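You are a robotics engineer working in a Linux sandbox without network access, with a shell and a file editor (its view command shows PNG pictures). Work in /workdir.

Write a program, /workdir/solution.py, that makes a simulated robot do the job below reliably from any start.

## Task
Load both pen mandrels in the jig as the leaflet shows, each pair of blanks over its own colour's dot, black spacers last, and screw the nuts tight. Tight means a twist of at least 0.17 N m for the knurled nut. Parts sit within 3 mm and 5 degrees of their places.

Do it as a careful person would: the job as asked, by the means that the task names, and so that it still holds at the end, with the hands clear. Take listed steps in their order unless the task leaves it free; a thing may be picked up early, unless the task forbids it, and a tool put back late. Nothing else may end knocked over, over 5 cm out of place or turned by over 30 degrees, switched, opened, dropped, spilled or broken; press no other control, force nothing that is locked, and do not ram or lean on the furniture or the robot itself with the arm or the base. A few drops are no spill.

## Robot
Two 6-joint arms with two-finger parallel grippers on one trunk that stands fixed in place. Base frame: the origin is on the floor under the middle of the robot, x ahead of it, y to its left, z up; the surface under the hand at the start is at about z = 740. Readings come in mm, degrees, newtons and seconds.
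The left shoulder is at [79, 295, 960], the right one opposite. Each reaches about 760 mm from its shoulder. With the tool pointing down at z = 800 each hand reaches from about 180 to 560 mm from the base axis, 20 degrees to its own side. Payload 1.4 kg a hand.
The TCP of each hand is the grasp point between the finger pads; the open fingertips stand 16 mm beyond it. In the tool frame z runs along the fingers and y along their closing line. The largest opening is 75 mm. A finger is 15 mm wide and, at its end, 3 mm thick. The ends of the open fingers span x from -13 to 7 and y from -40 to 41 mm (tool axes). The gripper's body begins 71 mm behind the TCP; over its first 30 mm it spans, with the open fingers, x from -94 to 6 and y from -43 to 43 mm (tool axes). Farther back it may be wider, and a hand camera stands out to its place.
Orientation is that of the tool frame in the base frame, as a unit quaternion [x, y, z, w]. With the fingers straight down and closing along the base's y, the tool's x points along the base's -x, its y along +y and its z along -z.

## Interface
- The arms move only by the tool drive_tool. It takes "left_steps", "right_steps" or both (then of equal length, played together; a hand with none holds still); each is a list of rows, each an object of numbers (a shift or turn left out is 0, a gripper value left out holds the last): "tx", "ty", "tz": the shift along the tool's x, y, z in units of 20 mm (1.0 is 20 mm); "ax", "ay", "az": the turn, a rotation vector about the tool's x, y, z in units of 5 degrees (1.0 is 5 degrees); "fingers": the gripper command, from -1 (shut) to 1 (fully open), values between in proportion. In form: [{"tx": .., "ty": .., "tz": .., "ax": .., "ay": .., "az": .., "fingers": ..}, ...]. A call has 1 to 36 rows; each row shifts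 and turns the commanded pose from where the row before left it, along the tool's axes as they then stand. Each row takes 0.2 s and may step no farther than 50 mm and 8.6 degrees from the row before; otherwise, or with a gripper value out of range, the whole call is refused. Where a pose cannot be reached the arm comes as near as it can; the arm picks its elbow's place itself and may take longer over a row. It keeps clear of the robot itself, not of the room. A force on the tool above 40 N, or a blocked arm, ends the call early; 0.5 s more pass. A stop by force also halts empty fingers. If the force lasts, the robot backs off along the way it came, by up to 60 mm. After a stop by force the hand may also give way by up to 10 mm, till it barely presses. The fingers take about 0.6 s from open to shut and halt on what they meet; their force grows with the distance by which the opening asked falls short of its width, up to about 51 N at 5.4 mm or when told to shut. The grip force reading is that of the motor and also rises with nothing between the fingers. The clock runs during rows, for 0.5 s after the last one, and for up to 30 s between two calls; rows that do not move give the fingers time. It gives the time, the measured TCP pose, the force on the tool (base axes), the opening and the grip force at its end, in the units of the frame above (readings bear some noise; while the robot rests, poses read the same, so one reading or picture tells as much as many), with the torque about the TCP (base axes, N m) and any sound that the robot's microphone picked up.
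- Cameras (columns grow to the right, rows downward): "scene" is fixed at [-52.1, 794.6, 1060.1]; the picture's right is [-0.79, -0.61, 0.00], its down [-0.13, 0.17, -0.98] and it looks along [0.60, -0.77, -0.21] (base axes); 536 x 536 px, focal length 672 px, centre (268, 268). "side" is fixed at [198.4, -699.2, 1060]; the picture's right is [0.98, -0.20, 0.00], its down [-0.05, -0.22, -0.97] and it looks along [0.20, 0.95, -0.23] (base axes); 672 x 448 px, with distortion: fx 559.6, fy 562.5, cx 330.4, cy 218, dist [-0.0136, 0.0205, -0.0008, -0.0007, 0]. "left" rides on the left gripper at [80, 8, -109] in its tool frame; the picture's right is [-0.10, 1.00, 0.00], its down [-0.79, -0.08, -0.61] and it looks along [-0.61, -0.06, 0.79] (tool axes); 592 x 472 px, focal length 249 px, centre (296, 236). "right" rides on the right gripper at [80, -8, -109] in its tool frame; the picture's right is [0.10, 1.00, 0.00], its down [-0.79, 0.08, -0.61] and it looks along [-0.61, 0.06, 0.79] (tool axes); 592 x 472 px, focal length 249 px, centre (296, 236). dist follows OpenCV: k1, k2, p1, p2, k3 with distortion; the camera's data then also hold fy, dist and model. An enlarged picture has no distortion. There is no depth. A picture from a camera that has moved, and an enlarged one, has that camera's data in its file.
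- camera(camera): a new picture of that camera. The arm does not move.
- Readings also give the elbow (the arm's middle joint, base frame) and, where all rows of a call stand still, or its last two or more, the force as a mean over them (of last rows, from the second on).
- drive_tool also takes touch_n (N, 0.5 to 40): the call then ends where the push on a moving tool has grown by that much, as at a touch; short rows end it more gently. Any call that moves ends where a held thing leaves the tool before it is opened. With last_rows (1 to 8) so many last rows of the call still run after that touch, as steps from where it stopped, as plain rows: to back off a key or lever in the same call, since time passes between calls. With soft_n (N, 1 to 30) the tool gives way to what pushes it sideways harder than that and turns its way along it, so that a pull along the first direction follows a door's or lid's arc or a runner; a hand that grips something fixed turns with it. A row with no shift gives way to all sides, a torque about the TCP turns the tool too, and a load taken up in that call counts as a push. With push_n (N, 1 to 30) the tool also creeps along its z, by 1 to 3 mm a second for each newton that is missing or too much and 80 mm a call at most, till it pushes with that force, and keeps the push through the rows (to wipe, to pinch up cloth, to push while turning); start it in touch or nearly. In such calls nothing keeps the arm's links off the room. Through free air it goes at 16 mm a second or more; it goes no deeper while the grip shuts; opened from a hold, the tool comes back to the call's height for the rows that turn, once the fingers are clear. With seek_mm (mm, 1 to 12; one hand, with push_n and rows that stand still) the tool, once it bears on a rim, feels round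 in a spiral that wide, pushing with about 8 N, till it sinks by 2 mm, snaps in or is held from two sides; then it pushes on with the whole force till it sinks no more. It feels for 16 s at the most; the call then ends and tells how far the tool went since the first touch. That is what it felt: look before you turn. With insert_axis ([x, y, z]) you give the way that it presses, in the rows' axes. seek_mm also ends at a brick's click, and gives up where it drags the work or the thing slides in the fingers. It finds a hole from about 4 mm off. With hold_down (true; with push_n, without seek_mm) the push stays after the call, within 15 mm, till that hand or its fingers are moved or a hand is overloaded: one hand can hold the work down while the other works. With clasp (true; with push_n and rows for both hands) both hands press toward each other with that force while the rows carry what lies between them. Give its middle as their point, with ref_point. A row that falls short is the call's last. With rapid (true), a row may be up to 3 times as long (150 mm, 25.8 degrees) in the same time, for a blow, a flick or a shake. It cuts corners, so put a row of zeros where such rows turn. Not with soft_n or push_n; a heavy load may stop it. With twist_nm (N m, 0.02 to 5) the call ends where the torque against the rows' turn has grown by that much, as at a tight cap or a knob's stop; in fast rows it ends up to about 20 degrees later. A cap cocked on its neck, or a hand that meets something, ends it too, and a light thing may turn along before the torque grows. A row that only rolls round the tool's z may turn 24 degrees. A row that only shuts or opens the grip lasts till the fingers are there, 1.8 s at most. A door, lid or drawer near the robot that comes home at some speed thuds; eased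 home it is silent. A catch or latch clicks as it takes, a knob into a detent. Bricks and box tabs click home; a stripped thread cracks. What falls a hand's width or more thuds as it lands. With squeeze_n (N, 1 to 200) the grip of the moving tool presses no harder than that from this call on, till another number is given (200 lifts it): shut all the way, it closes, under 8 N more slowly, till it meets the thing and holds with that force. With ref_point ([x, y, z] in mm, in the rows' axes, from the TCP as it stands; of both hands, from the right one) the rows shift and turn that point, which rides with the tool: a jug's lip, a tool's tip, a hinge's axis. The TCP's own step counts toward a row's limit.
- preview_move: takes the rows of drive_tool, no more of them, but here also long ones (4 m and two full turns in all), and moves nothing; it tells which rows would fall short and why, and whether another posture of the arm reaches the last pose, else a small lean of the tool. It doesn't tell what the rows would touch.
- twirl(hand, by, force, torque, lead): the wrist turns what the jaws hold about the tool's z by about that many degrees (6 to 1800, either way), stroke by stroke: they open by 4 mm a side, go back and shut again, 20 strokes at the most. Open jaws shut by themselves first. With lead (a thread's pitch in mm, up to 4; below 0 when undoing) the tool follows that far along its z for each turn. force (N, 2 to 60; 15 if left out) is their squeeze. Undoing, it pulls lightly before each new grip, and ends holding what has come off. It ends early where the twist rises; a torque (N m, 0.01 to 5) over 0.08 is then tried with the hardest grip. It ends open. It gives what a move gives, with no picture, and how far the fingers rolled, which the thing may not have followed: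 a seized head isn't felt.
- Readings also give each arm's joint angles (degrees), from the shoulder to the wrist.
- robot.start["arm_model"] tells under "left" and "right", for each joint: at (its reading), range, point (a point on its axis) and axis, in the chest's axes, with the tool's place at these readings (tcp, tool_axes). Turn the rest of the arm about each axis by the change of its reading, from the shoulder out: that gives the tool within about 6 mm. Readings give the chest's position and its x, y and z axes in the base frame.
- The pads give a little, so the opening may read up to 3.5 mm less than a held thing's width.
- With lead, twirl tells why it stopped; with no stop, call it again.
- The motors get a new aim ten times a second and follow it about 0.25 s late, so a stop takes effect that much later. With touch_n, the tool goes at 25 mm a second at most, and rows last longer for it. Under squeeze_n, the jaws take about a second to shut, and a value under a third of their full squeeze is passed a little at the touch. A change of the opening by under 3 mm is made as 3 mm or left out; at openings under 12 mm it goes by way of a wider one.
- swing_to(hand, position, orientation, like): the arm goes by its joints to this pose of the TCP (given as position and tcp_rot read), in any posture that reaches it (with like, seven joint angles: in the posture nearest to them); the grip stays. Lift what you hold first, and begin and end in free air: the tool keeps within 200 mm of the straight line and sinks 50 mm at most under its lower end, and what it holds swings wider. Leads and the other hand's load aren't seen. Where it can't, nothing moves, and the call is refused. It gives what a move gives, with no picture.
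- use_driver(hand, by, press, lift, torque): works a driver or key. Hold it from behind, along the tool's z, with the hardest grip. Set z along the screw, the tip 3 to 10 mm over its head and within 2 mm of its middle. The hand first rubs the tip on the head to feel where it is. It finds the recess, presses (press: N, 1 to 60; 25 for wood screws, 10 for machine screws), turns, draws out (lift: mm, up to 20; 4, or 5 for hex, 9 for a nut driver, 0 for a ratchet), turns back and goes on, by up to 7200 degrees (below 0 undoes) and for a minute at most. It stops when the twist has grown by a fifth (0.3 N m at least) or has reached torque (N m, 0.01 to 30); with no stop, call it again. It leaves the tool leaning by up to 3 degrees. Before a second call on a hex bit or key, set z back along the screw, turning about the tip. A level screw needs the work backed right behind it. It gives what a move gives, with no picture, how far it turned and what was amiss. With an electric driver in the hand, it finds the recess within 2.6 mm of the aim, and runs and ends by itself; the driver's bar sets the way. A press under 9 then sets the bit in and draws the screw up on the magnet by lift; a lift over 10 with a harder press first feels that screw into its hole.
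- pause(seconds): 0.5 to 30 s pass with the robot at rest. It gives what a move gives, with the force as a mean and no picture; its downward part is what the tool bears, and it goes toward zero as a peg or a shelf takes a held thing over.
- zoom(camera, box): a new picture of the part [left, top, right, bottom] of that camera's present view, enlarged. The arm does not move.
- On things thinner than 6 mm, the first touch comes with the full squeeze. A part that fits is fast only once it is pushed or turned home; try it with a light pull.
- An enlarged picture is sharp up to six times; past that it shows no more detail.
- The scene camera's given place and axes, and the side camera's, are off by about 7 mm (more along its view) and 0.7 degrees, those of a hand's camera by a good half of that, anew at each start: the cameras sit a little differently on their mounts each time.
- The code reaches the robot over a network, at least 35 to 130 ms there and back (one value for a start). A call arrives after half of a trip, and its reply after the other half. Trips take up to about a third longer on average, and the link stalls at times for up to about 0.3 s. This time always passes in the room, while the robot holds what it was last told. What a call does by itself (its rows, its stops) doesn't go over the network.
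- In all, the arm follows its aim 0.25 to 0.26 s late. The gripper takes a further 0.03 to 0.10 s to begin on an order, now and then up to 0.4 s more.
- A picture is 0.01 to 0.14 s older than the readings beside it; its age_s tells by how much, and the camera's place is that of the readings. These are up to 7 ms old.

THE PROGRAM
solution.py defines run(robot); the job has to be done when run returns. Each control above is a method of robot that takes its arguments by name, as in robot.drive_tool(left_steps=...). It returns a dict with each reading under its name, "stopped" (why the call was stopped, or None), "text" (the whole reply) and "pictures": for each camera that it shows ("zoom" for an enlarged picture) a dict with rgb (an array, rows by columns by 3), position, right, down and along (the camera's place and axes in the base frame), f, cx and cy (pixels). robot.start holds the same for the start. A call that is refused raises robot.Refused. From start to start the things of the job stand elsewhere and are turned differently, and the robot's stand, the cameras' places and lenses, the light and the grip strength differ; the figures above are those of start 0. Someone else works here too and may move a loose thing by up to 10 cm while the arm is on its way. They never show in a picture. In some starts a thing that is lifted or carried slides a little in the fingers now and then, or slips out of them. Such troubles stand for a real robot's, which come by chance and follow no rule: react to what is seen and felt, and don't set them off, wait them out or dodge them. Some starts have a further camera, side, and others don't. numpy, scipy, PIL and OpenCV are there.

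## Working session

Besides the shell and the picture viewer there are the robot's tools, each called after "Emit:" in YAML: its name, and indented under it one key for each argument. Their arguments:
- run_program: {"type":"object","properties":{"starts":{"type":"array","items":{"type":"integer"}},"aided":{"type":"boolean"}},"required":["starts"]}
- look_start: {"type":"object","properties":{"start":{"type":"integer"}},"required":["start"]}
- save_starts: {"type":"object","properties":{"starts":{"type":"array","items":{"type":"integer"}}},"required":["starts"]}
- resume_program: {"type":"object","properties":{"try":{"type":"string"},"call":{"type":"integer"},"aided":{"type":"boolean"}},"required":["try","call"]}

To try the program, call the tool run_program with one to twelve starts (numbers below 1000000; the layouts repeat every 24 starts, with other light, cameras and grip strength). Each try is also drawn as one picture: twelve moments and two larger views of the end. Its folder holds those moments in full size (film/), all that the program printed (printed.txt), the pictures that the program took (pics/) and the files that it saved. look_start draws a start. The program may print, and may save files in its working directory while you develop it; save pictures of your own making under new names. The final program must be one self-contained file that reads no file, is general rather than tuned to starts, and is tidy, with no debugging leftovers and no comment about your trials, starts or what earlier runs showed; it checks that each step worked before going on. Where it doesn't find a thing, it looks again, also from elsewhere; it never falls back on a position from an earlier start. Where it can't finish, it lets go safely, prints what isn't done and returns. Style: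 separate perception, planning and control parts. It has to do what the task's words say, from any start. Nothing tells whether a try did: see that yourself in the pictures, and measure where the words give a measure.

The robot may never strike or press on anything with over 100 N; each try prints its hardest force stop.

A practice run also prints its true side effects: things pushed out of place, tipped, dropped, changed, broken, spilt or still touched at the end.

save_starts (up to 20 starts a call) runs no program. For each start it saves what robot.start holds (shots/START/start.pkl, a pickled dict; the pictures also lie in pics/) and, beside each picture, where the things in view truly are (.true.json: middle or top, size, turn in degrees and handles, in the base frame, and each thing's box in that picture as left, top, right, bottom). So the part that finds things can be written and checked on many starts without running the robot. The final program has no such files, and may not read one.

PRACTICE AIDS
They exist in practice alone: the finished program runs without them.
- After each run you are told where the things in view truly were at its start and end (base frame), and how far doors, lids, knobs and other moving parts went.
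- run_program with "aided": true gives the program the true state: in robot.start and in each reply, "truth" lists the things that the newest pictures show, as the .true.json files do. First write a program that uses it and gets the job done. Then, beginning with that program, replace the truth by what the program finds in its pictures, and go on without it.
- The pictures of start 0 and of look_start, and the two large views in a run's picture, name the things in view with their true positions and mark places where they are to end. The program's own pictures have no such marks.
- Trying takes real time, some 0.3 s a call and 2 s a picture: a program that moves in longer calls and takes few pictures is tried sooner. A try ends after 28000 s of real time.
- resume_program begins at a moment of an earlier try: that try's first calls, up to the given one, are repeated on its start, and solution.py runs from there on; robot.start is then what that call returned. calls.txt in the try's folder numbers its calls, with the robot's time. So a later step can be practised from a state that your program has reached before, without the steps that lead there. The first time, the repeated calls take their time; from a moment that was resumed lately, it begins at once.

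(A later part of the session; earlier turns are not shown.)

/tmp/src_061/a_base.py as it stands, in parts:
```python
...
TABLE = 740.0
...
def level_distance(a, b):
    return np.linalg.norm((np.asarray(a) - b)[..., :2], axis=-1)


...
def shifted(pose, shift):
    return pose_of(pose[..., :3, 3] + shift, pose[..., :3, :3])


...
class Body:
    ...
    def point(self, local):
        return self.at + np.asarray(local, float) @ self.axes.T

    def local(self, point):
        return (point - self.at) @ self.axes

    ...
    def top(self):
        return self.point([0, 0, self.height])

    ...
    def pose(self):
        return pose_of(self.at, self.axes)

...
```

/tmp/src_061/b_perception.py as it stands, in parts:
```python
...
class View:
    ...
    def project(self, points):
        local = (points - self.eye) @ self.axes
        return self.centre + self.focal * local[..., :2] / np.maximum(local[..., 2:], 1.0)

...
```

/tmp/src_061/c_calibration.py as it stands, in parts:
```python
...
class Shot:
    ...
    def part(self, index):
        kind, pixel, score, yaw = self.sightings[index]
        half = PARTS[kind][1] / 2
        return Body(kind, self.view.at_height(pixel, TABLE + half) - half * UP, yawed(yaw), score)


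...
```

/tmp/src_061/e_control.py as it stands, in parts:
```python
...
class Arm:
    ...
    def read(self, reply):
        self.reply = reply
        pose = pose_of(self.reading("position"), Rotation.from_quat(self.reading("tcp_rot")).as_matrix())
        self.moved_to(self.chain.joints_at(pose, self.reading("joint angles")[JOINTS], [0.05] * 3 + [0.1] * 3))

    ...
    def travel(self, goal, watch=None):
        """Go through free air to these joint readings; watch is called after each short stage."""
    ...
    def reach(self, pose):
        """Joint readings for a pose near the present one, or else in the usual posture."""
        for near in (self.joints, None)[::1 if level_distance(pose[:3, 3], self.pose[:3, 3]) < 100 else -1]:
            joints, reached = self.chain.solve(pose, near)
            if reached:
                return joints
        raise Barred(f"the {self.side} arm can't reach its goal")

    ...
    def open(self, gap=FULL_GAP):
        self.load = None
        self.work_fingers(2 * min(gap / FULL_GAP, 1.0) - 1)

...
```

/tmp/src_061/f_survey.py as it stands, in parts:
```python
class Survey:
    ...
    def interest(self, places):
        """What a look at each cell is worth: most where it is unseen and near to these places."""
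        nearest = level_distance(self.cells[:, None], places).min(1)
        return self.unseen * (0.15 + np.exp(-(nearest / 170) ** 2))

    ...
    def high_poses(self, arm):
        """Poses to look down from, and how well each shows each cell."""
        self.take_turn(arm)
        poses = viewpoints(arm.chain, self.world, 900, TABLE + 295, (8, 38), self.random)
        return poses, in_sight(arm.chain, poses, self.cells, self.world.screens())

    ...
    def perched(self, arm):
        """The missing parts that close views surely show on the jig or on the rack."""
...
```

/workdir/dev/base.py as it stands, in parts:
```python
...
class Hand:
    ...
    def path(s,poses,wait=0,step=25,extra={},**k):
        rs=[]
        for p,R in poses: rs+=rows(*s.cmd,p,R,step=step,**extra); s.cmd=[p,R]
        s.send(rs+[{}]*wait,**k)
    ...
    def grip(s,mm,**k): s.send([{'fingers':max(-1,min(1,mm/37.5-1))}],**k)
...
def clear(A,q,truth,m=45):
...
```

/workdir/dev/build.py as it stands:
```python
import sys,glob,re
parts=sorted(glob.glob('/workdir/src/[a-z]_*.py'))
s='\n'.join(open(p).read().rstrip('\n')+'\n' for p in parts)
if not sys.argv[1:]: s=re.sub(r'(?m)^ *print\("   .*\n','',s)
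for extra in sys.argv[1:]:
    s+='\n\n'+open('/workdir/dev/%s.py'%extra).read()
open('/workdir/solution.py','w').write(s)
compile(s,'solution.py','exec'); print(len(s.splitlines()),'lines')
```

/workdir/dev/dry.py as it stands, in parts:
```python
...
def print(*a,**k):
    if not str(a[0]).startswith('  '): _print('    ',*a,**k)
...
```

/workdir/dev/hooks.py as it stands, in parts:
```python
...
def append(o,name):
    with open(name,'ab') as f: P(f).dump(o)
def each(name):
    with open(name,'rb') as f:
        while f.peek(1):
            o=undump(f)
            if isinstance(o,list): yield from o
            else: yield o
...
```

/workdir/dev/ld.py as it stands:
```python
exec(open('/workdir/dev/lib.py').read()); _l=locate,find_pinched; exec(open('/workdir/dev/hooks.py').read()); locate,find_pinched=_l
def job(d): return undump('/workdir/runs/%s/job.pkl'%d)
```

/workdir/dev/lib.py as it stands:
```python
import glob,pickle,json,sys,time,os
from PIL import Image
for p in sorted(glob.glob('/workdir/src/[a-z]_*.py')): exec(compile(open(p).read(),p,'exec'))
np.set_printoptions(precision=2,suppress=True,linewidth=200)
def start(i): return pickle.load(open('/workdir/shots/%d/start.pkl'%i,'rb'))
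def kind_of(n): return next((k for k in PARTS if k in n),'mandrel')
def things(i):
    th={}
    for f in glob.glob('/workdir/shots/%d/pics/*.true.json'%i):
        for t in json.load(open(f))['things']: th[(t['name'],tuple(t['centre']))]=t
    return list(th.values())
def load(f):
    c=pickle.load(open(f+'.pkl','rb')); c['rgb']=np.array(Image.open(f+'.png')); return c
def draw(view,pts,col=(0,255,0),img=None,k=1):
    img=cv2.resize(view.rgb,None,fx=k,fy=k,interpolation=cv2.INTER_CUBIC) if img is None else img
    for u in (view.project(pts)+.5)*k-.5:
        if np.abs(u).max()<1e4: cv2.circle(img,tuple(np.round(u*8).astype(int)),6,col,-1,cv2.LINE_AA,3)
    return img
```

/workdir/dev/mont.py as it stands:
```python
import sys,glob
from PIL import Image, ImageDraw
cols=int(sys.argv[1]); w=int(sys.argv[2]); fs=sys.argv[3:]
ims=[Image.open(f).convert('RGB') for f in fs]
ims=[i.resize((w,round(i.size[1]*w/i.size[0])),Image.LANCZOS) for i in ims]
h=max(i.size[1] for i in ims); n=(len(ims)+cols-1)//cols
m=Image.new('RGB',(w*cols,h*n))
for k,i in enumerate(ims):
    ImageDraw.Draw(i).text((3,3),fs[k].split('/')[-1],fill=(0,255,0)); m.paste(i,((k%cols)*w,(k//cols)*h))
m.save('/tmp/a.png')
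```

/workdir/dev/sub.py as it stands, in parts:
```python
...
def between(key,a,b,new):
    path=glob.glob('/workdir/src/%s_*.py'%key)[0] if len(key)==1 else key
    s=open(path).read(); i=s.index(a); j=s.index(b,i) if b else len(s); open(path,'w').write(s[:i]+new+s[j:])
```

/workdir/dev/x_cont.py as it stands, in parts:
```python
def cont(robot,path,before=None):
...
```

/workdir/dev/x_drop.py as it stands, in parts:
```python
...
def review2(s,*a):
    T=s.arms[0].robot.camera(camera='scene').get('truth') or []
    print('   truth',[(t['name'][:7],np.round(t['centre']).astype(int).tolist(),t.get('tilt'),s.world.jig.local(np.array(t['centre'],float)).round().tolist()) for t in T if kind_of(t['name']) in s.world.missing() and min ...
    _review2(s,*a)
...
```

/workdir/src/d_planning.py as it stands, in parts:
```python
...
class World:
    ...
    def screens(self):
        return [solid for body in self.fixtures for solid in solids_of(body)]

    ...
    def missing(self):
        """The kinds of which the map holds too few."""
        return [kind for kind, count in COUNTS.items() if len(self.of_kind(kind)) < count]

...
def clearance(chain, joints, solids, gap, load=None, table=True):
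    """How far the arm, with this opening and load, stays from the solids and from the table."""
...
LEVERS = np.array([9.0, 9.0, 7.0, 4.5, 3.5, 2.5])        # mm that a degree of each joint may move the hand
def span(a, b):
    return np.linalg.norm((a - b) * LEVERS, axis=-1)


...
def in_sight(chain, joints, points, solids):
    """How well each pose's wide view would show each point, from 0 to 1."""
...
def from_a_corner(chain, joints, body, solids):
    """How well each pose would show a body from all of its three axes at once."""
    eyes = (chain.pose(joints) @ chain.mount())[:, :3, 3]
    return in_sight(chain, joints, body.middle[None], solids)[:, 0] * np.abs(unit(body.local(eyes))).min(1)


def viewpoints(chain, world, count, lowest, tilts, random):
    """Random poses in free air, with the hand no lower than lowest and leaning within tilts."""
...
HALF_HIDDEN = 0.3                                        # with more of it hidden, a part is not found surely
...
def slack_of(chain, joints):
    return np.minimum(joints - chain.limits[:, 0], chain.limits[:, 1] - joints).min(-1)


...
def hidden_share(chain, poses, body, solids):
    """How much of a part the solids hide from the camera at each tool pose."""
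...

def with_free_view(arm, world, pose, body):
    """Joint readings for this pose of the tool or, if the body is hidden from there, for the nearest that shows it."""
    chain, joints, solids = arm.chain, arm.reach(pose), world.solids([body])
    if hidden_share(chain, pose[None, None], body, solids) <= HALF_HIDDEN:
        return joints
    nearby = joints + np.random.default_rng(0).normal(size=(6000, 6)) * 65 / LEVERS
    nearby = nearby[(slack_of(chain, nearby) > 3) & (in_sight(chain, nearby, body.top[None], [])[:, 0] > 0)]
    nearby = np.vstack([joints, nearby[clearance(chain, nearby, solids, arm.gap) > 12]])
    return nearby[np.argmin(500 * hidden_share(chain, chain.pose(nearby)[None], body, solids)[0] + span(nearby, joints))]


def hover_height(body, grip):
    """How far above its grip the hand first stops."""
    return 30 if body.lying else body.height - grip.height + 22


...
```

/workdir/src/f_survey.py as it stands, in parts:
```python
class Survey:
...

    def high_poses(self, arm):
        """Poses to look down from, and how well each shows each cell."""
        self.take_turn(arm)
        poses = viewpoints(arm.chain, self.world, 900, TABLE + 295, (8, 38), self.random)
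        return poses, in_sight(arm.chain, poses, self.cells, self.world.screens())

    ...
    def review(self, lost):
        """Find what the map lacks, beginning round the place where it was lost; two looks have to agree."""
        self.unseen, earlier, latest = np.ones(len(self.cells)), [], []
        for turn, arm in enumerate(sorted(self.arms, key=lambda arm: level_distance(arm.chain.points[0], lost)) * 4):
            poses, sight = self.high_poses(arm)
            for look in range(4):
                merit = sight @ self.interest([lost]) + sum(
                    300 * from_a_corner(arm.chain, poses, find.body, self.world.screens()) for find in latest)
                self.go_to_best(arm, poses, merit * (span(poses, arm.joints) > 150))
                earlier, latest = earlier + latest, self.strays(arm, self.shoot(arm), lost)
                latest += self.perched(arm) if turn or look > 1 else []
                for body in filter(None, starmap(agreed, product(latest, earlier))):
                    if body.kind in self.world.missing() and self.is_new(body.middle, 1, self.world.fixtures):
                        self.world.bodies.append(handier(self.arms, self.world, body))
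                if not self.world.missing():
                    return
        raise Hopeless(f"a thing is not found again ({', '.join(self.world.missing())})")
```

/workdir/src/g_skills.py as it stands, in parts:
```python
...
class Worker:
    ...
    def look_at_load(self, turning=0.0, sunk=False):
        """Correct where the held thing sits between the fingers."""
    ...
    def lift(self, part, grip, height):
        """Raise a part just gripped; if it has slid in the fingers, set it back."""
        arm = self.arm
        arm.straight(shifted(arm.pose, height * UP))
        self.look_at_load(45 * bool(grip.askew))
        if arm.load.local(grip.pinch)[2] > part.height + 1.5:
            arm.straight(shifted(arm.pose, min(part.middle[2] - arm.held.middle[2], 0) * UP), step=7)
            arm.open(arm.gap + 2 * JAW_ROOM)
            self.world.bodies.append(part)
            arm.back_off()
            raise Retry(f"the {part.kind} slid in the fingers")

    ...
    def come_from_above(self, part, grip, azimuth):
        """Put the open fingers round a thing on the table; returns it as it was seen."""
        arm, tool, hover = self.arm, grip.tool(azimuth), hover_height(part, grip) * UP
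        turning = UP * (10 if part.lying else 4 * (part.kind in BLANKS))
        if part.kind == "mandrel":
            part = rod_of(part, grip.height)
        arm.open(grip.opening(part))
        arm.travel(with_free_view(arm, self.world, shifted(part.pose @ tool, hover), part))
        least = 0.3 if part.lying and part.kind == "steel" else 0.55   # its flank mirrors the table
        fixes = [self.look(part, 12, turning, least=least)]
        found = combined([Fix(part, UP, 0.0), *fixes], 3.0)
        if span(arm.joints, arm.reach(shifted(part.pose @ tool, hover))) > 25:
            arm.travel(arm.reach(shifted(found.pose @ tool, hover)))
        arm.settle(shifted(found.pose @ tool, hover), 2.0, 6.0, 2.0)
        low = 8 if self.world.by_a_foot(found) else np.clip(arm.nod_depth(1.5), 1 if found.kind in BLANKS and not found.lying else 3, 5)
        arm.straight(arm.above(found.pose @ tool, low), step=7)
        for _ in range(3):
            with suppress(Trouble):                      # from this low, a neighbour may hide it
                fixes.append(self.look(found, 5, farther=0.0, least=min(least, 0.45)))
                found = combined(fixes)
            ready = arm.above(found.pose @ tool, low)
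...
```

```bash
cd /workdir; cat > /tmp/e.py <<'EOF'
import sys; sys.path.insert(0,'/workdir/dev'); from sub import *
between('d','def with_free_view(','def hover_height(','''def peephole(arm, world, pose, body):
    """Where a body is hidden from this pose of the tool, the nearest joint readings that show it; otherwise None."""
    chain, joints, solids = arm.chain, arm.reach(pose), world.solids([body])
    if hidden_share(chain, pose[None, None], body, solids) <= HALF_HIDDEN:
        return None
    nearby = joints + np.random.default_rng(0).normal(size=(6000, 6)) * 65 / LEVERS
    nearby = nearby[(slack_of(chain, nearby) > 3) & (nearby[:, 2] > min(joints[2], 45))]
    nearby = nearby[in_sight(chain, nearby, body.top[None], [])[:, 0] > 0]
    nearby = np.vstack([joints, nearby[clearance(chain, nearby, solids, arm.gap) > 12]])
    return nearby[np.argmin(500 * hidden_share(chain, chain.pose(nearby)[None], body, solids)[0] + span(nearby, joints))]


''')
sub('g','''        arm.travel(with_free_view(arm, self.world, shifted(part.pose @ tool, hover), part))
''','''        aside = peephole(arm, self.world, shifted(part.pose @ tool, hover), part)
        arm.travel(arm.reach(shifted(part.pose @ tool, hover)) if aside is None else aside)
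''')
sub('g','''        if span(arm.joints, arm.reach(shifted(part.pose @ tool, hover))) > 25:
''','''        if aside is not None:
''')
EOF
python3 /tmp/e.py; cat > dev/x_b2.py <<'EOF'
def run(robot): cont(robot,'061_start117',before=lambda J:(J.world.mishaps.clear(),J.doubted.clear()))
EOF
grep -n "def resumed" -A12 dev/*.py | head -30; python3 dev/build.py hooks x_full x_cont x_b2; tail -3 runs/061_start117/calls.txt
```

```text
dev/hooks.py:71:def resumed(robot,path):
dev/hooks.py-72-    """state saved by an earlier try"""
dev/hooks.py-73-    robot=Counter(robot); return robot,undump('/workdir/runs/'+path,robot)
dev/hooks.py-74-def draw(view,pts,col=(0,255,0),img=None,k=1):
dev/hooks.py-75-    img=cv2.resize(view.rgb,None,fx=k,fy=k,interpolation=cv2.INTER_CUBIC) if img is None else img
dev/hooks.py-76-    for u in (view.project(pts)+.5)*k-.5:
dev/hooks.py-77-        if np.abs(u).max()<1e4: cv2.circle(img,tuple(np.round(u*8).astype(int)),6,col,-1,cv2.LINE_AA,3)
dev/hooks.py-78-    return img
3387 lines
1215 2171.8 s swing_to
1216 2179.1 s drive_tool
1217 2179.2 s camera
```

Emit:
resume_program:
  try: "runs/061_start117"
  call: 1217

```text
start 117: the program ran to its end; ended at 2640 s after 256 calls; force stops 0; side effects: none; picture: runs/062_start117/film.png
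truly, at the start (base frame, mm): pen mandrel middle [436.0, 300.0, 871.0], turned -90.0 degrees; steel bushing middle [432.0, -157.0, 745.0], turned -42.0 degrees; purple pen blank middle [570.0, 11.0, 765.0], turned -150.0 degrees; brass bushing middle [360.0, -122.0, 746.0], turned 167.0 degrees; purple pen blank middle [571.0, 63.0, 765.0], turned -169.0 degrees; steel bushing middle [389.0, 236.0, 745.0], turned 164.0 degrees; black spacer middle [368.0, -50.0, 748.0], turned -149.0 degrees; pen mandrel middle [504.0, 300.0, 871.0], turned -90.0 degrees; steel bushing middle [488.0, -83.0, 745.0], turned 105.0 degrees; yellow pen blank middle [531.0, 71.0, 765.0], turned -141.0 degrees; brass bushing middle [331.0, 114.0, 746.0], turned -61.0 degrees; yellow pen blank middle [300.0, 33.0, 765.0], turned -54.0 degrees; steel bushing middle [545.0, -36.0, 745.0], turned 13.0 degrees; black spacer middle [272.0, -45.0, 748.0], turned -60.0 degrees; knurled nut middle [328.0, -165.0, 745.0], turned -24.0 degrees; knurled nut middle [223.0, -229.0, 745.0], turned 112.0 degrees
truly, at the end (base frame, mm): pen mandrel middle [440.0, -5.0, 871.0], turned -149.0 degrees; steel bushing middle [440.0, -5.0, 829.0], turned -36.0 degrees; purple pen blank middle [440.0, 105.0, 860.0], turned 23.0 degrees; brass bushing middle [440.0, 105.0, 891.0], turned -174.0 degrees; purple pen blank middle [440.0, 105.0, 922.0], turned -105.0 degrees; steel bushing middle [440.0, 105.0, 829.0], turned 128.0 degrees; black spacer middle [368.0, -50.0, 748.0], turned -149.0 degrees; pen mandrel middle [440.0, 105.0, 871.0], turned -150.0 degrees; steel bushing middle [440.0, -5.0, 952.0], turned 117.0 degrees; yellow pen blank middle [440.0, -5.0, 922.0], turned 94.0 degrees; brass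 bushing middle [440.0, -5.0, 891.0], turned -67.0 degrees; yellow pen blank middle [440.0, -5.0, 860.0], turned 3.0 degrees; steel bushing middle [485.0, 103.0, 754.0], turned 57.0 degrees; black spacer middle [272.0, -45.0, 748.0], turned -60.0 degrees; knurled nut middle [328.0, -165.0, 745.0], turned -24.0 degrees; knurled nut middle [223.0, -229.0, 745.0], turned 112.0 degrees
The job is not done a thing is not found again (steel)
calls 256 setbacks 3 t 2640 real 313 [5, 6] [False, False]
```

```bash
cd /workdir; for s in 116 122 125; do echo == $s; grep -B3 -A2 -E 'Trying|^   !' runs/061_start$s/detail.txt | cut -c1-200; done
```

```text
== 116
  > mandrel [487. 204.] l tilt 62 lean 0.0 askew 0.0 az 160.0 340.0 cost 5.1 purple call 74 see 0 t 180
   !1 take take take come_from_the_side call 79 see 1 gap [29.9, 75.1]
Setback: the mandrel is turned.
  > mandrel [489. 195.] l tilt 57 lean 0.0 askew 0.0 az 130.0 310.0 cost 6.1 purple call 82 see 1 t 204
   !2 take take take come_from_the_side call 86 see 2 gap [29.9, 75.1]
Setback: the mandrel is turned.
  > mandrel [488. 197.] l tilt 57 lean 0.0 askew 0.0 az 90.0 330.0 cost 5.9 purple call 89 see 2 t 215
== 122
   lowered 101 of 105 [-1.2 -0.1 -2.3]
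   seated 0.71 [0.3  1.28 0.72] yaw 10
  > brass [532.  93.] l tilt 39 lean 0.0 askew 0.0 az 350.0 310.0 cost 5.9 yellow call 344 see 90 t 611
   !1 take take take come_from_above look call 351 see 91 gap [26.7, 30.2]
Setback: the brass is not seen where it should be.
   review 2 [('brass', array([516.,  23., 746.]), False, 0, 0.92)] []
== 125
   lowered 108 of 166 [-0.5  1.  -0.5]
   seated 0.63 [0.28 0.08 0.3 ] yaw 9
  > steel [394.  17.] l tilt 45 lean 0.0 askew 0.0 az 320.0 330.0 cost 5.0 purple call 235 see 51 t 416
   !1 take take take come_from_above look call 242 see 52 gap [25.3, 27.4]
Setback: the steel is not seen where it should be.
   review 3 [('steel', array([308., -26., 746.]), False, 0, 0.85)] []
```

```bash
cd /workdir; cat runs/062_start117/detail.txt | cut -c1-220; python3 dev/mont.py 3 500 runs/062_start117/setback1.png runs/062_start117/setback2.png runs/062_start117/see_00[0-5].jpg
```

```text
  > steel [494.  88.] l tilt 4 lean -20 askew 0.0 az 350.0 290.0 cost 30.9 [330.  20.] call 0 see 0 t 2179
   pick [ 0.88 -0.37  0.73]
   !1 take take take lift look_at_load find_held_part call 23 see 8 gap [11.4, 12.4]
Setback: the steel is not seen in the hand.
   !2 recover put_down see_standing look call 37 see 14 gap [25.4, 12.4]
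Setback: the steel is not seen where it should be.
   review 32 [('steel', array([447., -10., 952.]), False, 9, 0.67)] ['steel']
   !3 review review call 252 see 526 gap [37.4, 12.4]
The job is not done a thing is not found again (steel)
The purple side still lacks: steel, spacer, nut.
The yellow side still lacks: spacer, nut.
calls 256 setbacks 3 t 2640 real 313 [5, 6] [False, False]
```

View /tmp/a.png

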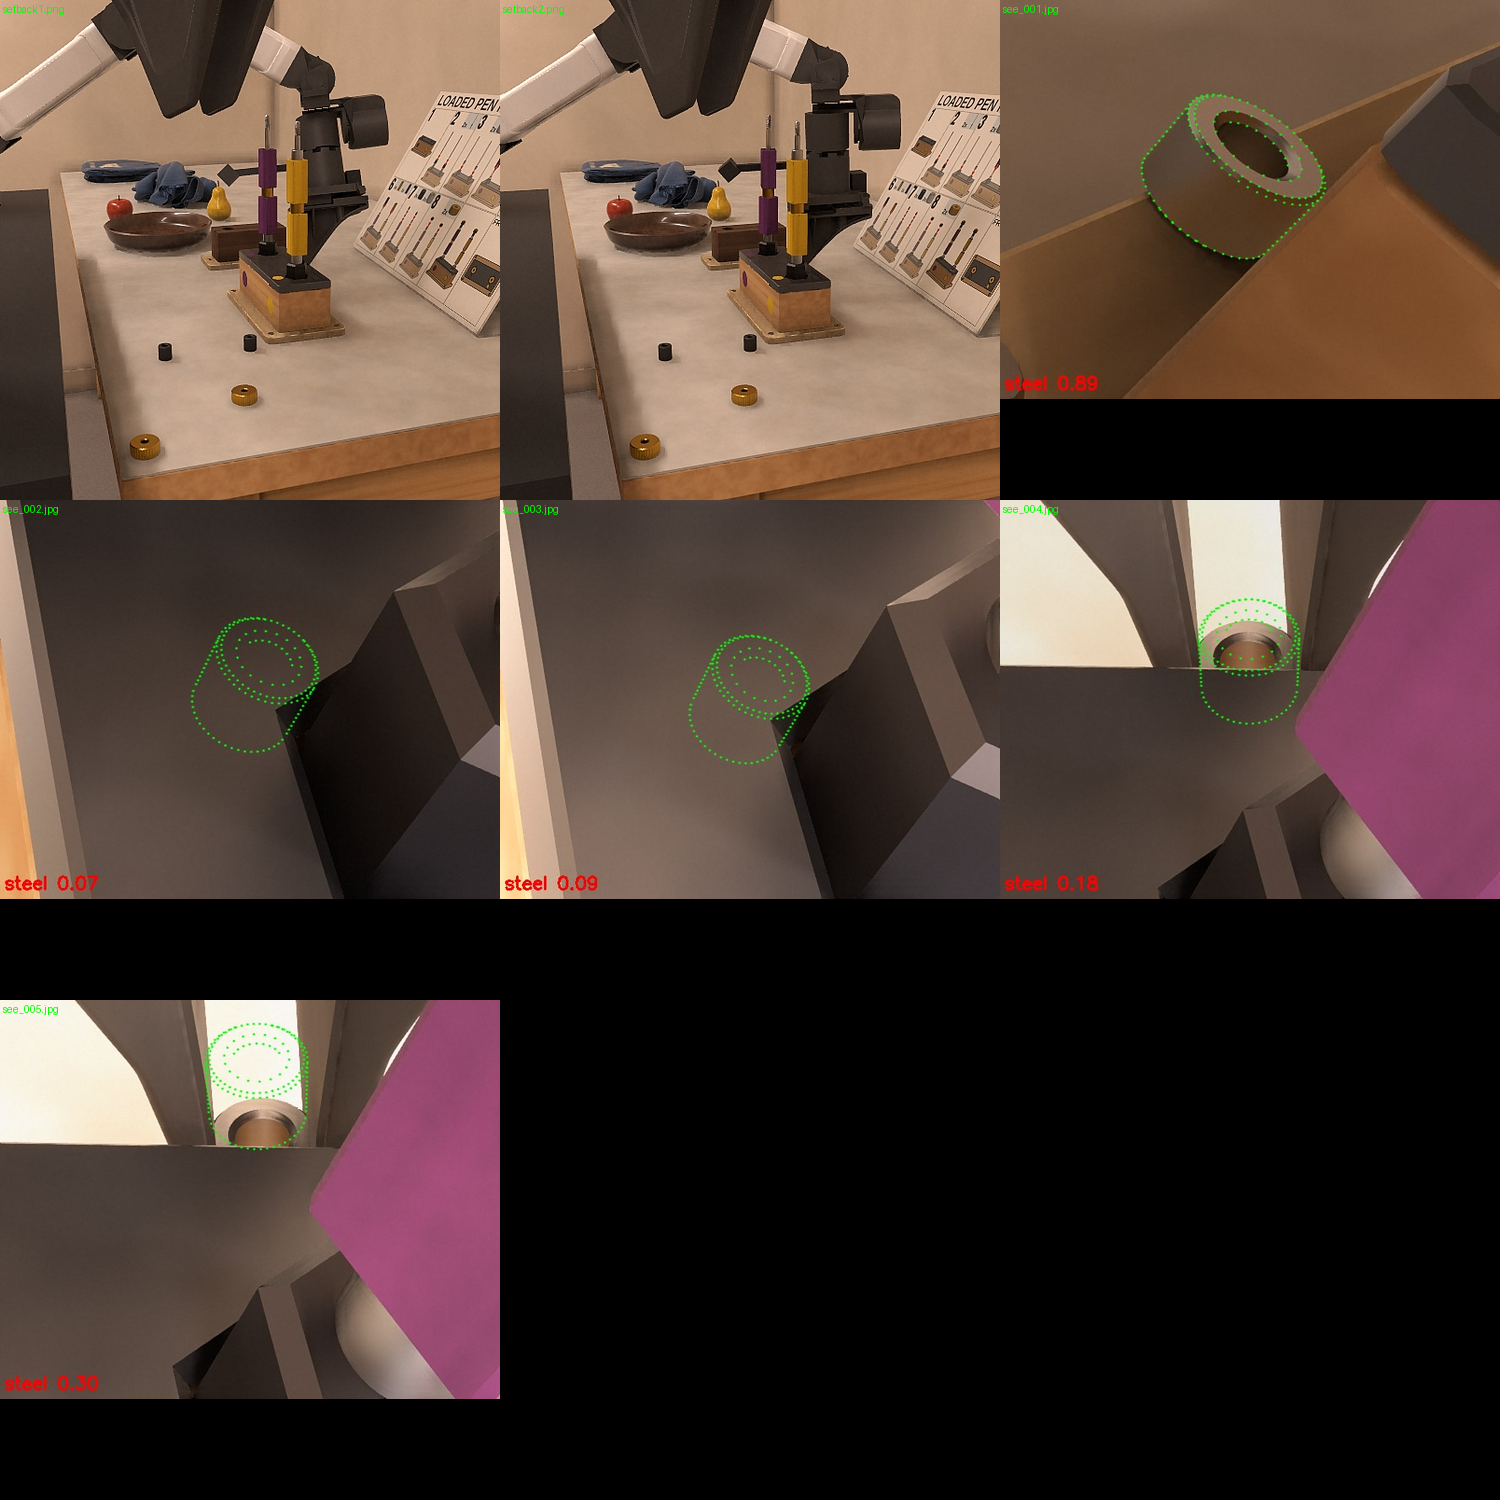

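```bash
cd /workdir; cat > /tmp/t2.py <<'EOF'
exec(open('/workdir/dev/ld.py').read())
np.set_printoptions(linewidth=200)
for name in ['061_start117','061_start118','061_start120','061_start121']:
  J=job(name); W=J.world; S=J.survey
  far=W.jig.point([[x,y,z] for x,z in ((41,14),(55,6),(75,6)) for y in (-80,-55,-20,20,55,80)])
  print(name,W.jig.at.round(),round(W.jig.yaw))
  for low,tilts in ((295,(8,38)),(130,(8,38)),(130,(0,48))):
    tot=0
    for arm in J.arms:
        p=viewpoints(arm.chain,W,900,TABLE+low,tilts,S.random)
        s=in_sight(arm.chain,p,far,W.screens()); s2=in_sight(arm.chain,p,far,W.solids())
        tot=tot+(s>.7).sum(0)
    print(low,tilts,len(p),tot)
EOF
python3 /tmp/t2.py; grep -n "^def agreed" -A22 src/b_perception.py; grep -n "^def identify" -B14 -A32 src/b_perception.py
```

```text
061_start117 [446.  47. 740.] -1
295 (8, 38) 405 [12  2  1  1  1  7 51 13  9  7 10 37 68 60 57 53 57 59]
130 (8, 38) 508 [ 32   3   1   1   3  33  81  32  19  19  31  72 102  76  62  68  75 104]
130 (0, 48) 511 [36  6  1  0  1 26 80 23  9 10 17 71 97 65 49 48 63 93]
061_start118 [438.  49. 740.] 0
295 (8, 38) 380 [13  5  5  6  4 17 49 20 19 23 19 60 72 64 69 77 81 91]
130 (8, 38) 498 [ 28  10  11   8   9  25  88  29  19  16  24  73 100  72  55  55  70  98]
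130 (0, 48) 490 [ 38   4   2   3   4  25  77  29  18  15  23  73 103  73  59  54  64  97]
061_start120 [485. 103. 740.] 0
295 (8, 38) 389 [ 6  1  1  1  1  2 30 11  7  7  6 41 49 45 50 48 51 58]
130 (8, 38) 518 [33  2  2  3  4 11 78 23 10 12 15 53 77 49 37 40 42 72]
130 (0, 48) 512 [34  5  4  4  2 22 68 22  8  7 12 51 66 44 35 31 36 55]
061_start121 [486.  -2. 740.] -1
295 (8, 38) 397 [10  0  1  1  1  8 31 10  6  9 15 41 53 44 43 42 46 52]
130 (8, 38) 504 [22  2  1  1  2 25 64 15 11  8 15 60 78 45 40 30 41 69]
130 (0, 48) 499 [19  1  1  4  4 20 60 19  6  6 19 50 70 55 36 29 33 66]
702:def agreed(*finds):
703-    """The thing that two finds show, if they bear each other out; else None."""
704-    worse, better = sorted(finds)
705-    a, b = better.body, worse.body
706-    along = a.axes[:, 2] @ b.axes[:, 2]
707-    alike = not worse.sure or (abs(along) if a.kind in PARTS else along) > 0.9
708-    if better.sure and alike and a.kind == b.kind and level_distance(a.middle, b.middle) < 14:
709-        return a.moved((b.middle - a.middle) * [0.5, 0.5, 0.5 * worse.sure])
710-    return None
711-
712-
713-# ---- Finding the jig and the mandrels --------------------------------------------------
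714-
715-def views_of(body, views):
716-    cuts = [view.cut(contour(body, view.eye)[0]) for view in views]
717-    return [cut for cut in cuts if cut is not None]
718-
719-
720-def confirm(body, views, spread, reaches=(6, 4, 3, 2)):
721-    """Fit a body to all views that show it, and rate it by the better half of them."""
722-    cuts = views_of(body, views)
723-    body = fit(body, cuts, spread, reaches)
724-    scores = sorted(match(body, cut, 1, 0.3) or 0.0 for cut in cuts)
671-    toward = unit(part.local(view.eye))[2]
672-    rings = [part.point(arc(radius, part.height * (toward > 0), 12)[:, :3]) for radius in (5.3, 1.5)]
673-    face, bore = np.median(sample(view.edges.colour, view.project(np.array(rings))).mean(-1), 1)
674-    return abs(toward) > 0.2 and face - bore > 0.3
675-
676-
677-@dataclass(order=True)
678-class Find:
679-    """A thing as a search saw it.  A small part's outline is easily mistaken, so only its bore makes it sure."""
680-    sure: bool
681-    score: float
682-    body: Body = field(compare=False)
683-
684-
685:def identify(guesses, view):
686-    """The ways in which a view may show a thing that rests near one of the guesses."""
687-    kind, finds = guesses[0].kind, []
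688-    large = kind in (*BLANKS, "mandrel")
689-    fineness, radius = (1.0, 42) if kind == "mandrel" else (2.0, 20)
690-    coarse = view.reduced(min(1.0, fineness * view.depth(guesses[0].middle) / view.focal))
691-    tried = sorted(((slide(body, coarse, radius, detail=int(fineness)), body.middle[2]) for body in guesses),
692-                   key=lambda pair: -pair[0].score)
693-    for rough, height in [pair for pair in tried if pair[0].lying][:4] + [pair for pair in tried if not pair[0].lying][:3]:
694-        body = locate(rough, view, 2, 6 * UP * (rough.lying or large))
695-        rests = view.at_height(view.project(body.middle), height)
696-        if (body.score > 0.55 and abs(view.depth(rests) / view.depth(body.middle) - 1) < 0.12
697-                and (looks_black(body, view) if kind == "mandrel" else kind in kinds_for(*colour_of(body, view)[:3]))):
698-            finds.append(Find(large or shows_bore(body, view), body.score, body.moved(rests - body.middle)))
699-    return finds
700-
701-
702-def agreed(*finds):
703-    """The thing that two finds show, if they bear each other out; else None."""
704-    worse, better = sorted(finds)
705-    a, b = better.body, worse.body
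706-    along = a.axes[:, 2] @ b.axes[:, 2]
707-    alike = not worse.sure or (abs(along) if a.kind in PARTS else along) > 0.9
708-    if better.sure and alike and a.kind == b.kind and level_distance(a.middle, b.middle) < 14:
709-        return a.moved((b.middle - a.middle) * [0.5, 0.5, 0.5 * worse.sure])
710-    return None
711-
712-
713-# ---- Finding the jig and the mandrels --------------------------------------------------
714-
715-def views_of(body, views):
716-    cuts = [view.cut(contour(body, view.eye)[0]) for view in views]
717-    return [cut for cut in cuts if cut is not None]
```

```bash
cd /workdir; cat > /tmp/t2.py <<'EOF'
exec(open('/workdir/dev/ld.py').read())
np.set_printoptions(linewidth=220)
for name in ['061_start117','061_start120','061_start121']:
  J=job(name); W=J.world; S=J.survey
  far=W.jig.point([[x,y,z] for x,z in ((41,14),(55,6)) for y in (-80,-55,-20,20,55,80)])
  lost=W.jig.at+[0,-60,200]
  print(name,W.jig.at.round(),len(S.cells))
  for label,late,count,low in (('now',99,900,295),('more',4,2700,295),('low',4,900,150),('more+low',4,2700,150),('more+low 2',2,2700,150)):
    S.unseen=np.ones(len(S.cells)); seen=[]; t=time.time()
    for turn,arm in enumerate(J.arms*4):
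        p=viewpoints(arm.chain,W,*((count,TABLE+low) if turn>=late else (900,TABLE+295)),(8,38),S.random)
        sight=in_sight(arm.chain,p,S.cells,W.screens())
        for look in range(4):
            k=(sight@S.interest([lost])).argmax()
            S.unseen*=1-.75*sight[k]
            seen.append(in_sight(arm.chain,p[k][None],far,W.screens())[0]>.7)
    seen=np.array(seen)
    print('%-11s'%label,seen.sum(0),np.where(seen.any(0),seen.argmax(0),-1),'left %.1f'%S.interest([lost]).sum(),'%.0f s'%(time.time()-t))
EOF
python3 /tmp/t2.py
```

```text
061_start117 [446.  47. 740.] 951
now         [4 2 2 2 2 1 4 2 2 2 2 2] [ 2  2  2  2  2 24  2  2  2  2  2  9] left 16.3 1 s
more        [5 4 3 4 4 4 6 6 4 4 6 5] [ 7 11 11 11 11 11  4  4  7  7  7  9] left 16.1 2 s
low         [4 4 4 3 3 3 4 5 5 3 3 5] [1 1 1 8 8 8 1 1 1 8 8 3] left 13.4 1 s
more+low    [3 3 4 4 4 5 4 5 4 4 5 5] [11  3  3  3  3  3 11  3  3  3  3  3] left 12.0 2 s
more+low 2  [4 4 4 4 3 3 5 4 4 4 3 4] [ 4  4  4  4 13 13  4  4  4  4 13  8] left 7.4 2 s
061_start120 [485. 103. 740.] 951
now         [4 3 3 3 3 2 6 4 4 4 3 4] [12  8  8  8  8  8  1  1  1  1  1  1] left 16.7 1 s
more        [3 3 3 3 2 1 4 4 4 3 1 3] [ 9  9  9  9 17 24  7  7  9  9 24  2] left 16.7 1 s
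low         [3 3 3 3 1 0 3 4 4 4 1 2] [ 5  5  5  5 23 -1  5  5  5  5 30  9] left 14.5 1 s
more+low    [4 4 4 4 3 1 5 4 4 4 1 3] [10 10 10 10 17 17  6 10 10 10 17  9] left 11.0 2 s
more+low 2  [4 2 4 4 3 3 3 4 5 4 4 5] [ 6 11 11 11 17  9  6 11 11 11  9  8] left 9.5 2 s
061_start121 [486.  -2. 740.] 951
now         [2 1 1 2 2 2 4 2 2 3 3 3] [14 16 16 16 16 16  4 14 14 14 10 10] left 17.1 1 s
more        [2 2 2 2 2 1 3 2 2 2 2 1] [8 8 8 8 8 8 5 8 8 8 8 8] left 16.5 1 s
low         [3 1 2 2 3 3 6 4 3 4 4 5] [5 5 5 5 5 5 4 5 5 5 5 2] left 12.6 1 s
more+low    [3 3 3 4 4 4 7 3 3 4 5 4] [20 20 20 19 19 11  4 20 20 19 17 11] left 12.0 2 s
more+low 2  [3 3 3 3 2 2 5 4 4 3 2 4] [14 14 11 11 11 11  4 11 11 11 11  1] left 11.5 2 s
```

```bash
cd /workdir; grep -n "review" -B2 -A16 dev/x_full.py | head -80; ls runs/062_start117/*.pkl; cat dev/ev_perch.py | head -30
```

```text
4-    with open('detail.txt','a') as f: _print(*a,file=f,**k)
5-    if str(a[0]).startswith(('calls','Traceback','The job','Both')) or 'Error' in str(a[0]): _print(*a,**k)
6:_take,_screw,_step,_review=Job.take,Worker.screw_down,Job.step,Survey.review
7-def take(s,T):
8-    r=T.arm.robot; print('  >',T.body.kind,T.body.at[:2].round(),T.arm.side[0],'tilt',T.grip.tilt,'lean',T.grip.lean,'askew',T.grip.askew,'az',T.taking,T.leaving,'cost %.1f'%T.cost,T.goal.at[:2] if isinstance(T.goal,Body) else T.goal and T.goal.colour,'call',r.n,'see',SEEN[0],'t %.0f'%r.t); _take(s,T)
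9-def screw_down(s,*a):
10-    r=s.arm.robot; print('  > screw',s.arm.side[0],a[1].tilt,a[2],'call',r.n,'see',SEEN[0],'t %.0f'%r.t); _screw(s,*a)
11-SETB=[0]
12-def step(s):
13-    try: _step(s)
14-    except (Trouble,Hopeless):
15-        SETB[0]+=1; r=s.arms[0].robot; print('   !%d'%SETB[0],' '.join(f.name for f in traceback.extract_tb(__import__('sys').exc_info()[2])[2:]),'call',r.n,'see',SEEN[0],'gap',[a.gap for a in s.arms]); snap(r,'setback%d'%SETB[0]); raise
16-NSHOT=[0]; _strays=Survey.strays
17-def strays(s,arm,shot,lost):
18:    NSHOT[0]+=1; r=_strays(s,arm,shot,lost); append(shot,'review%d.pkl'%SETB[0]); return r
19-Survey.strays=strays
20:def review(s,*a):
21-    NSHOT[0]=0
22:    try: _review(s,*a)
23-    finally:
24:        print('   review',NSHOT[0],[(b.kind,b.middle.round(),bool(b.lying),round(b.yaw),round(float(b.score),2)) for b in s.world.bodies[-1:]],s.world.missing())
25:Job.take,Worker.screw_down,Job.step,Survey.review=take,screw_down,step,review
26-_run=run
27-def run(robot):
28-    robot=Counter(robot); J=[]; init=Job.__init__; t=time.time()
29-    def keep(s,*a): J.append(s); init(s,*a)
30-    Job.__init__=keep
31-    try: _run(robot)
32-    except Exception: print(traceback.format_exc()[-900:])
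33-    snap(robot,'end')
34-    dump(J[0],'job.pkl'); dump([l for l in LOG if l[0]!='see'],'log.pkl')
35-    print('calls',robot.n,'setbacks',SETB[0],'t %.0f'%robot.t,'real %.0f'%(time.time()-t),[len(s.bodies) for s in J[0].world.stacks],[s.tight for s in J[0].world.stacks])
runs/062_start117/job.pkl
runs/062_start117/log.pkl
runs/062_start117/review2.pkl
runs/062_start117/sees.pkl
exec(open('/workdir/dev/ld.py').read())
cases=[('041_start25','review1',[465,-59,813]),('041_start31','review3',[396,-45,754]),('041_start47','review2',[497,19,754])]
def floor_at(world, place):
    return TABLE + max([high for body in world.of_kind("jig", "rack") for x, y, _, _, high in prisms(body)
                        if (np.abs(body.local(place)[:2]) < [x, y]).all()], default=0)
def perched(kind, world, view, poses):
    found=[]
    for fixture in world.of_kind('jig','rack'):
      for x,y,_,_,high in prisms(fixture):
        for seed in product(evenly(x-8,30),evenly(y-8,30)):
            place=fixture.point([*seed,high]); 
            if not view.shows(place) or floor_at(world,place)!=TABLE+high: continue
            for pose in poses:
                b=slide(pose.moved(place),view,min(17*view.focal/view.depth(place),40))
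                b=b.moved(view.at_height(view.project(b.middle),place[2]+pose.middle[2])-b.middle)
                found.append(b)
    return sorted(found,key=lambda b:-b.score)
for d,r,p in cases:
    shots=undump('/workdir/runs/%s/%s.pkl'%(d,r)); p=np.array(p,float); J=job(d); W=J.world
    print(d)
    for k,s in enumerate(shots):
        v=s.view; v.mask=None; v.forget()
        for b in W.bodies:
            if b.kind not in('jig','rack'):
                for h in hulls_of(b): v.hide(h)
        vis=bool(v.shows(p)); t=time.time()
        P=resting_poses('steel')
        out=[]
        for poses in (P[-1:],P[:-1:3]):
            f=perched('steel',W,v,poses); 
```

```bash
cd /workdir; cat > /tmp/t2.py <<'EOF'
exec(open('/workdir/dev/ld.py').read())
np.set_printoptions(linewidth=220)
J=job('062_start117'); W=J.world
p=np.array([491.,99,754])
ims=[]
for k,s in enumerate(each('/workdir/runs/062_start117/review2.pkl')):
    q=in_sight(s.chain,s.joints[None],p[None],W.screens())[0,0]
    v=s.view; e=W.jig.local(v.eye)
    if q>0:
        u=v.project(p).astype(int); print(k,round(q,2),e.round(),u)
        c=v.rgb[max(u[1]-40,0):u[1]+40,max(u[0]-40,0):u[0]+40]; ims.append(cv2.resize(c,(400,400),interpolation=cv2.INTER_CUBIC))
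if ims: cv2.imwrite('/tmp/a.png',np.hstack(ims)[...,::-1])
EOF
grep -n "def each" -A8 dev/*.py | head -12; python3 /tmp/t2.py
```

```text
dev/hooks.py:34:def each(name):
dev/hooks.py-35-    with open(name,'rb') as f:
dev/hooks.py-36-        while f.peek(1):
dev/hooks.py-37-            o=undump(f)
dev/hooks.py-38-            if isinstance(o,list): yield from o
dev/hooks.py-39-            else: yield o
dev/hooks.py-40-def undump(name,robot=None):
dev/hooks.py-41-    class U(pickle.Unpickler):
dev/hooks.py-42-        def persistent_load(s,k): return robot if k=='robot' else globals()[k]
1 1.0 [ 22. 220. 357.] [342  65]
18 0.38 [-51. 464. 360.] [197 296]
24 1.0 [ 50. -19. 406.] [905 258]
```

View /tmp/a.png

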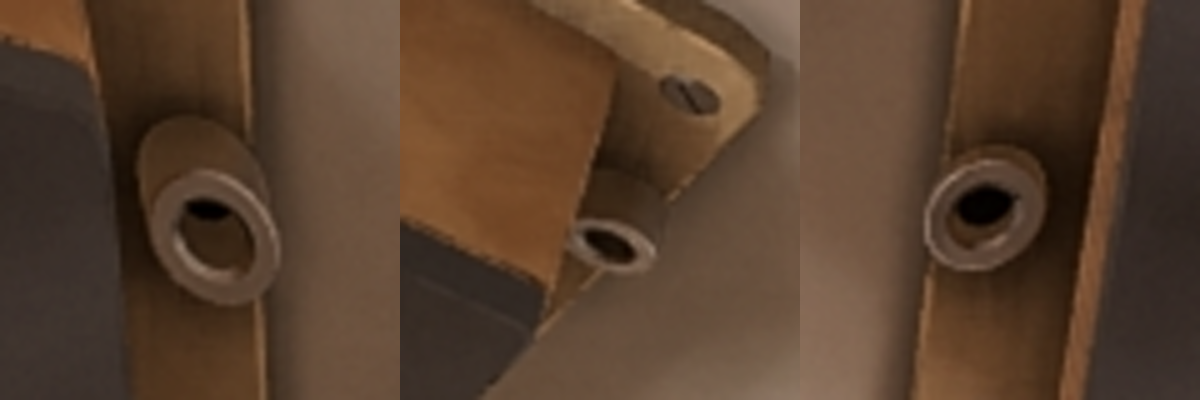

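```bash
cd /workdir; cat > /tmp/e.py <<'EOF'
import sys; sys.path.insert(0,'/workdir/dev'); from sub import *
sub('f','''        for turn, arm in enumerate(sorted(self.arms, key=lambda arm: level_distance(arm.chain.points[0], lost)) * 4):
            poses, sight = self.high_poses(arm)
            for look in range(4):
                merit = sight @ self.interest([lost]) + sum(
                    300 * from_a_corner(arm.chain, poses, find.body, self.world.screens()) for find in latest)
''','''        for arm in sorted(self.arms, key=lambda arm: level_distance(arm.chain.points[0], lost)) * 4:
            poses, sight = self.high_poses(arm, 2000)
            for look in range(4):
                leads = latest + [find for find in sorted(earlier)[-2:] if find.sure and look == 0]
                merit = sight @ self.interest([lost]) + sum(
                    300 * from_a_corner(arm.chain, poses, find.body, self.world.screens()) for find in leads)
''')
sub('f','''                latest += self.perched(arm) if turn or look > 1 else []
''','''                latest += [] if any(find.sure for find in latest) else self.perched(arm)
''')
sub('f','''    def high_poses(self, arm):''','''    def high_poses(self, arm, count=900):''')
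sub('f','''poses = viewpoints(arm.chain, self.world, 900, TABLE + 295''','''poses = viewpoints(arm.chain, self.world, count, TABLE + 295''')
sub('g','''        self.look_at_load(45 * bool(grip.askew))
        if arm.load''','''        if hidden_share(arm.chain, arm.pose[None, None], arm.held, self.world.solids()) <= HALF_HIDDEN:
            self.look_at_load(45 * bool(grip.askew))
        if arm.load''')
EOF
python3 /tmp/e.py; cat > /tmp/t2.py <<'EOF'
exec(open('/workdir/dev/ld.py').read())
J=job('062_start117'); W=J.world; print(W.missing(), J.lost)
EOF
cat > dev/x_b2.py <<'EOF'
def run(robot): cont(robot,'062_start117',before=lambda J:(J.world.mishaps.clear(),J.doubted.clear()))
EOF
python3 dev/build.py hooks x_full x_cont x_b2; python3 /tmp/t2.py; tail -2 runs/062_start117/calls.txt
```

```text
3389 lines
['steel'] [491.07  98.79 801.99]
1472 2639.9 s drive_tool
1473 2640.0 s camera
```

Emit:
resume_program:
  try: "runs/062_start117"
  call: 1473

```text
start 117: the program ran to its end; ended at 3895 s after 590 calls; force stops 0; side effects: none; picture: runs/063_start117/film.png
truly, at the start (base frame, mm): pen mandrel middle [436.0, 300.0, 871.0], turned -90.0 degrees; steel bushing middle [432.0, -157.0, 745.0], turned -42.0 degrees; purple pen blank middle [570.0, 11.0, 765.0], turned -150.0 degrees; brass bushing middle [360.0, -122.0, 746.0], turned 167.0 degrees; purple pen blank middle [571.0, 63.0, 765.0], turned -169.0 degrees; steel bushing middle [389.0, 236.0, 745.0], turned 164.0 degrees; black spacer middle [368.0, -50.0, 748.0], turned -149.0 degrees; pen mandrel middle [504.0, 300.0, 871.0], turned -90.0 degrees; steel bushing middle [488.0, -83.0, 745.0], turned 105.0 degrees; yellow pen blank middle [531.0, 71.0, 765.0],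 turned -141.0 degrees; brass bushing middle [331.0, 114.0, 746.0], turned -61.0 degrees; yellow pen blank middle [300.0, 33.0, 765.0], turned -54.0 degrees; steel bushing middle [545.0, -36.0, 745.0], turned 13.0 degrees; black spacer middle [272.0, -45.0, 748.0], turned -60.0 degrees; knurled nut middle [328.0, -165.0, 745.0], turned -24.0 degrees; knurled nut middle [223.0, -229.0, 745.0], turned 112.0 degrees
truly, at the end (base frame, mm): pen mandrel middle [440.0, -5.0, 871.0], turned -153.0 degrees; steel bushing middle [440.0, -5.0, 829.0], turned -41.0 degrees; purple pen blank middle [440.0, 105.0, 860.0], turned 17.0 degrees; brass bushing middle [440.0, 105.0, 891.0], turned 180.0 degrees; purple pen blank middle [440.0, 105.0, 922.0], turned -111.0 degrees; steel bushing middle [440.0, 105.0, 829.0], turned 123.0 degrees; black spacer middle [440.0, 105.0, 966.0], turned -160.0 degrees; pen mandrel middle [440.0, 105.0, 870.0], turned -154.0 degrees; steel bushing middle [440.0, -5.0, 952.0], turned 109.0 degrees; yellow pen blank middle [440.0, -5.0, 922.0], turned 88.0 degrees; brass bushing middle [440.0, -5.0, 891.0], turned -73.0 degrees; yellow pen blank middle [440.0, -5.0, 860.0], turned -3.0 degrees; steel bushing middle [440.0, 105.0, 952.0], turned 66.0 degrees; black spacer middle [440.0, -5.0, 966.0], turned -47.0 degrees; knurled nut middle [440.0, 105.0, 979.0], turned 18.0 degrees; knurled nut middle [440.0, -5.0, 979.0], turned 153.0 degrees
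Both done
calls 590 setbacks 1 t 3895 real 853 [8, 8] [True, True]
```

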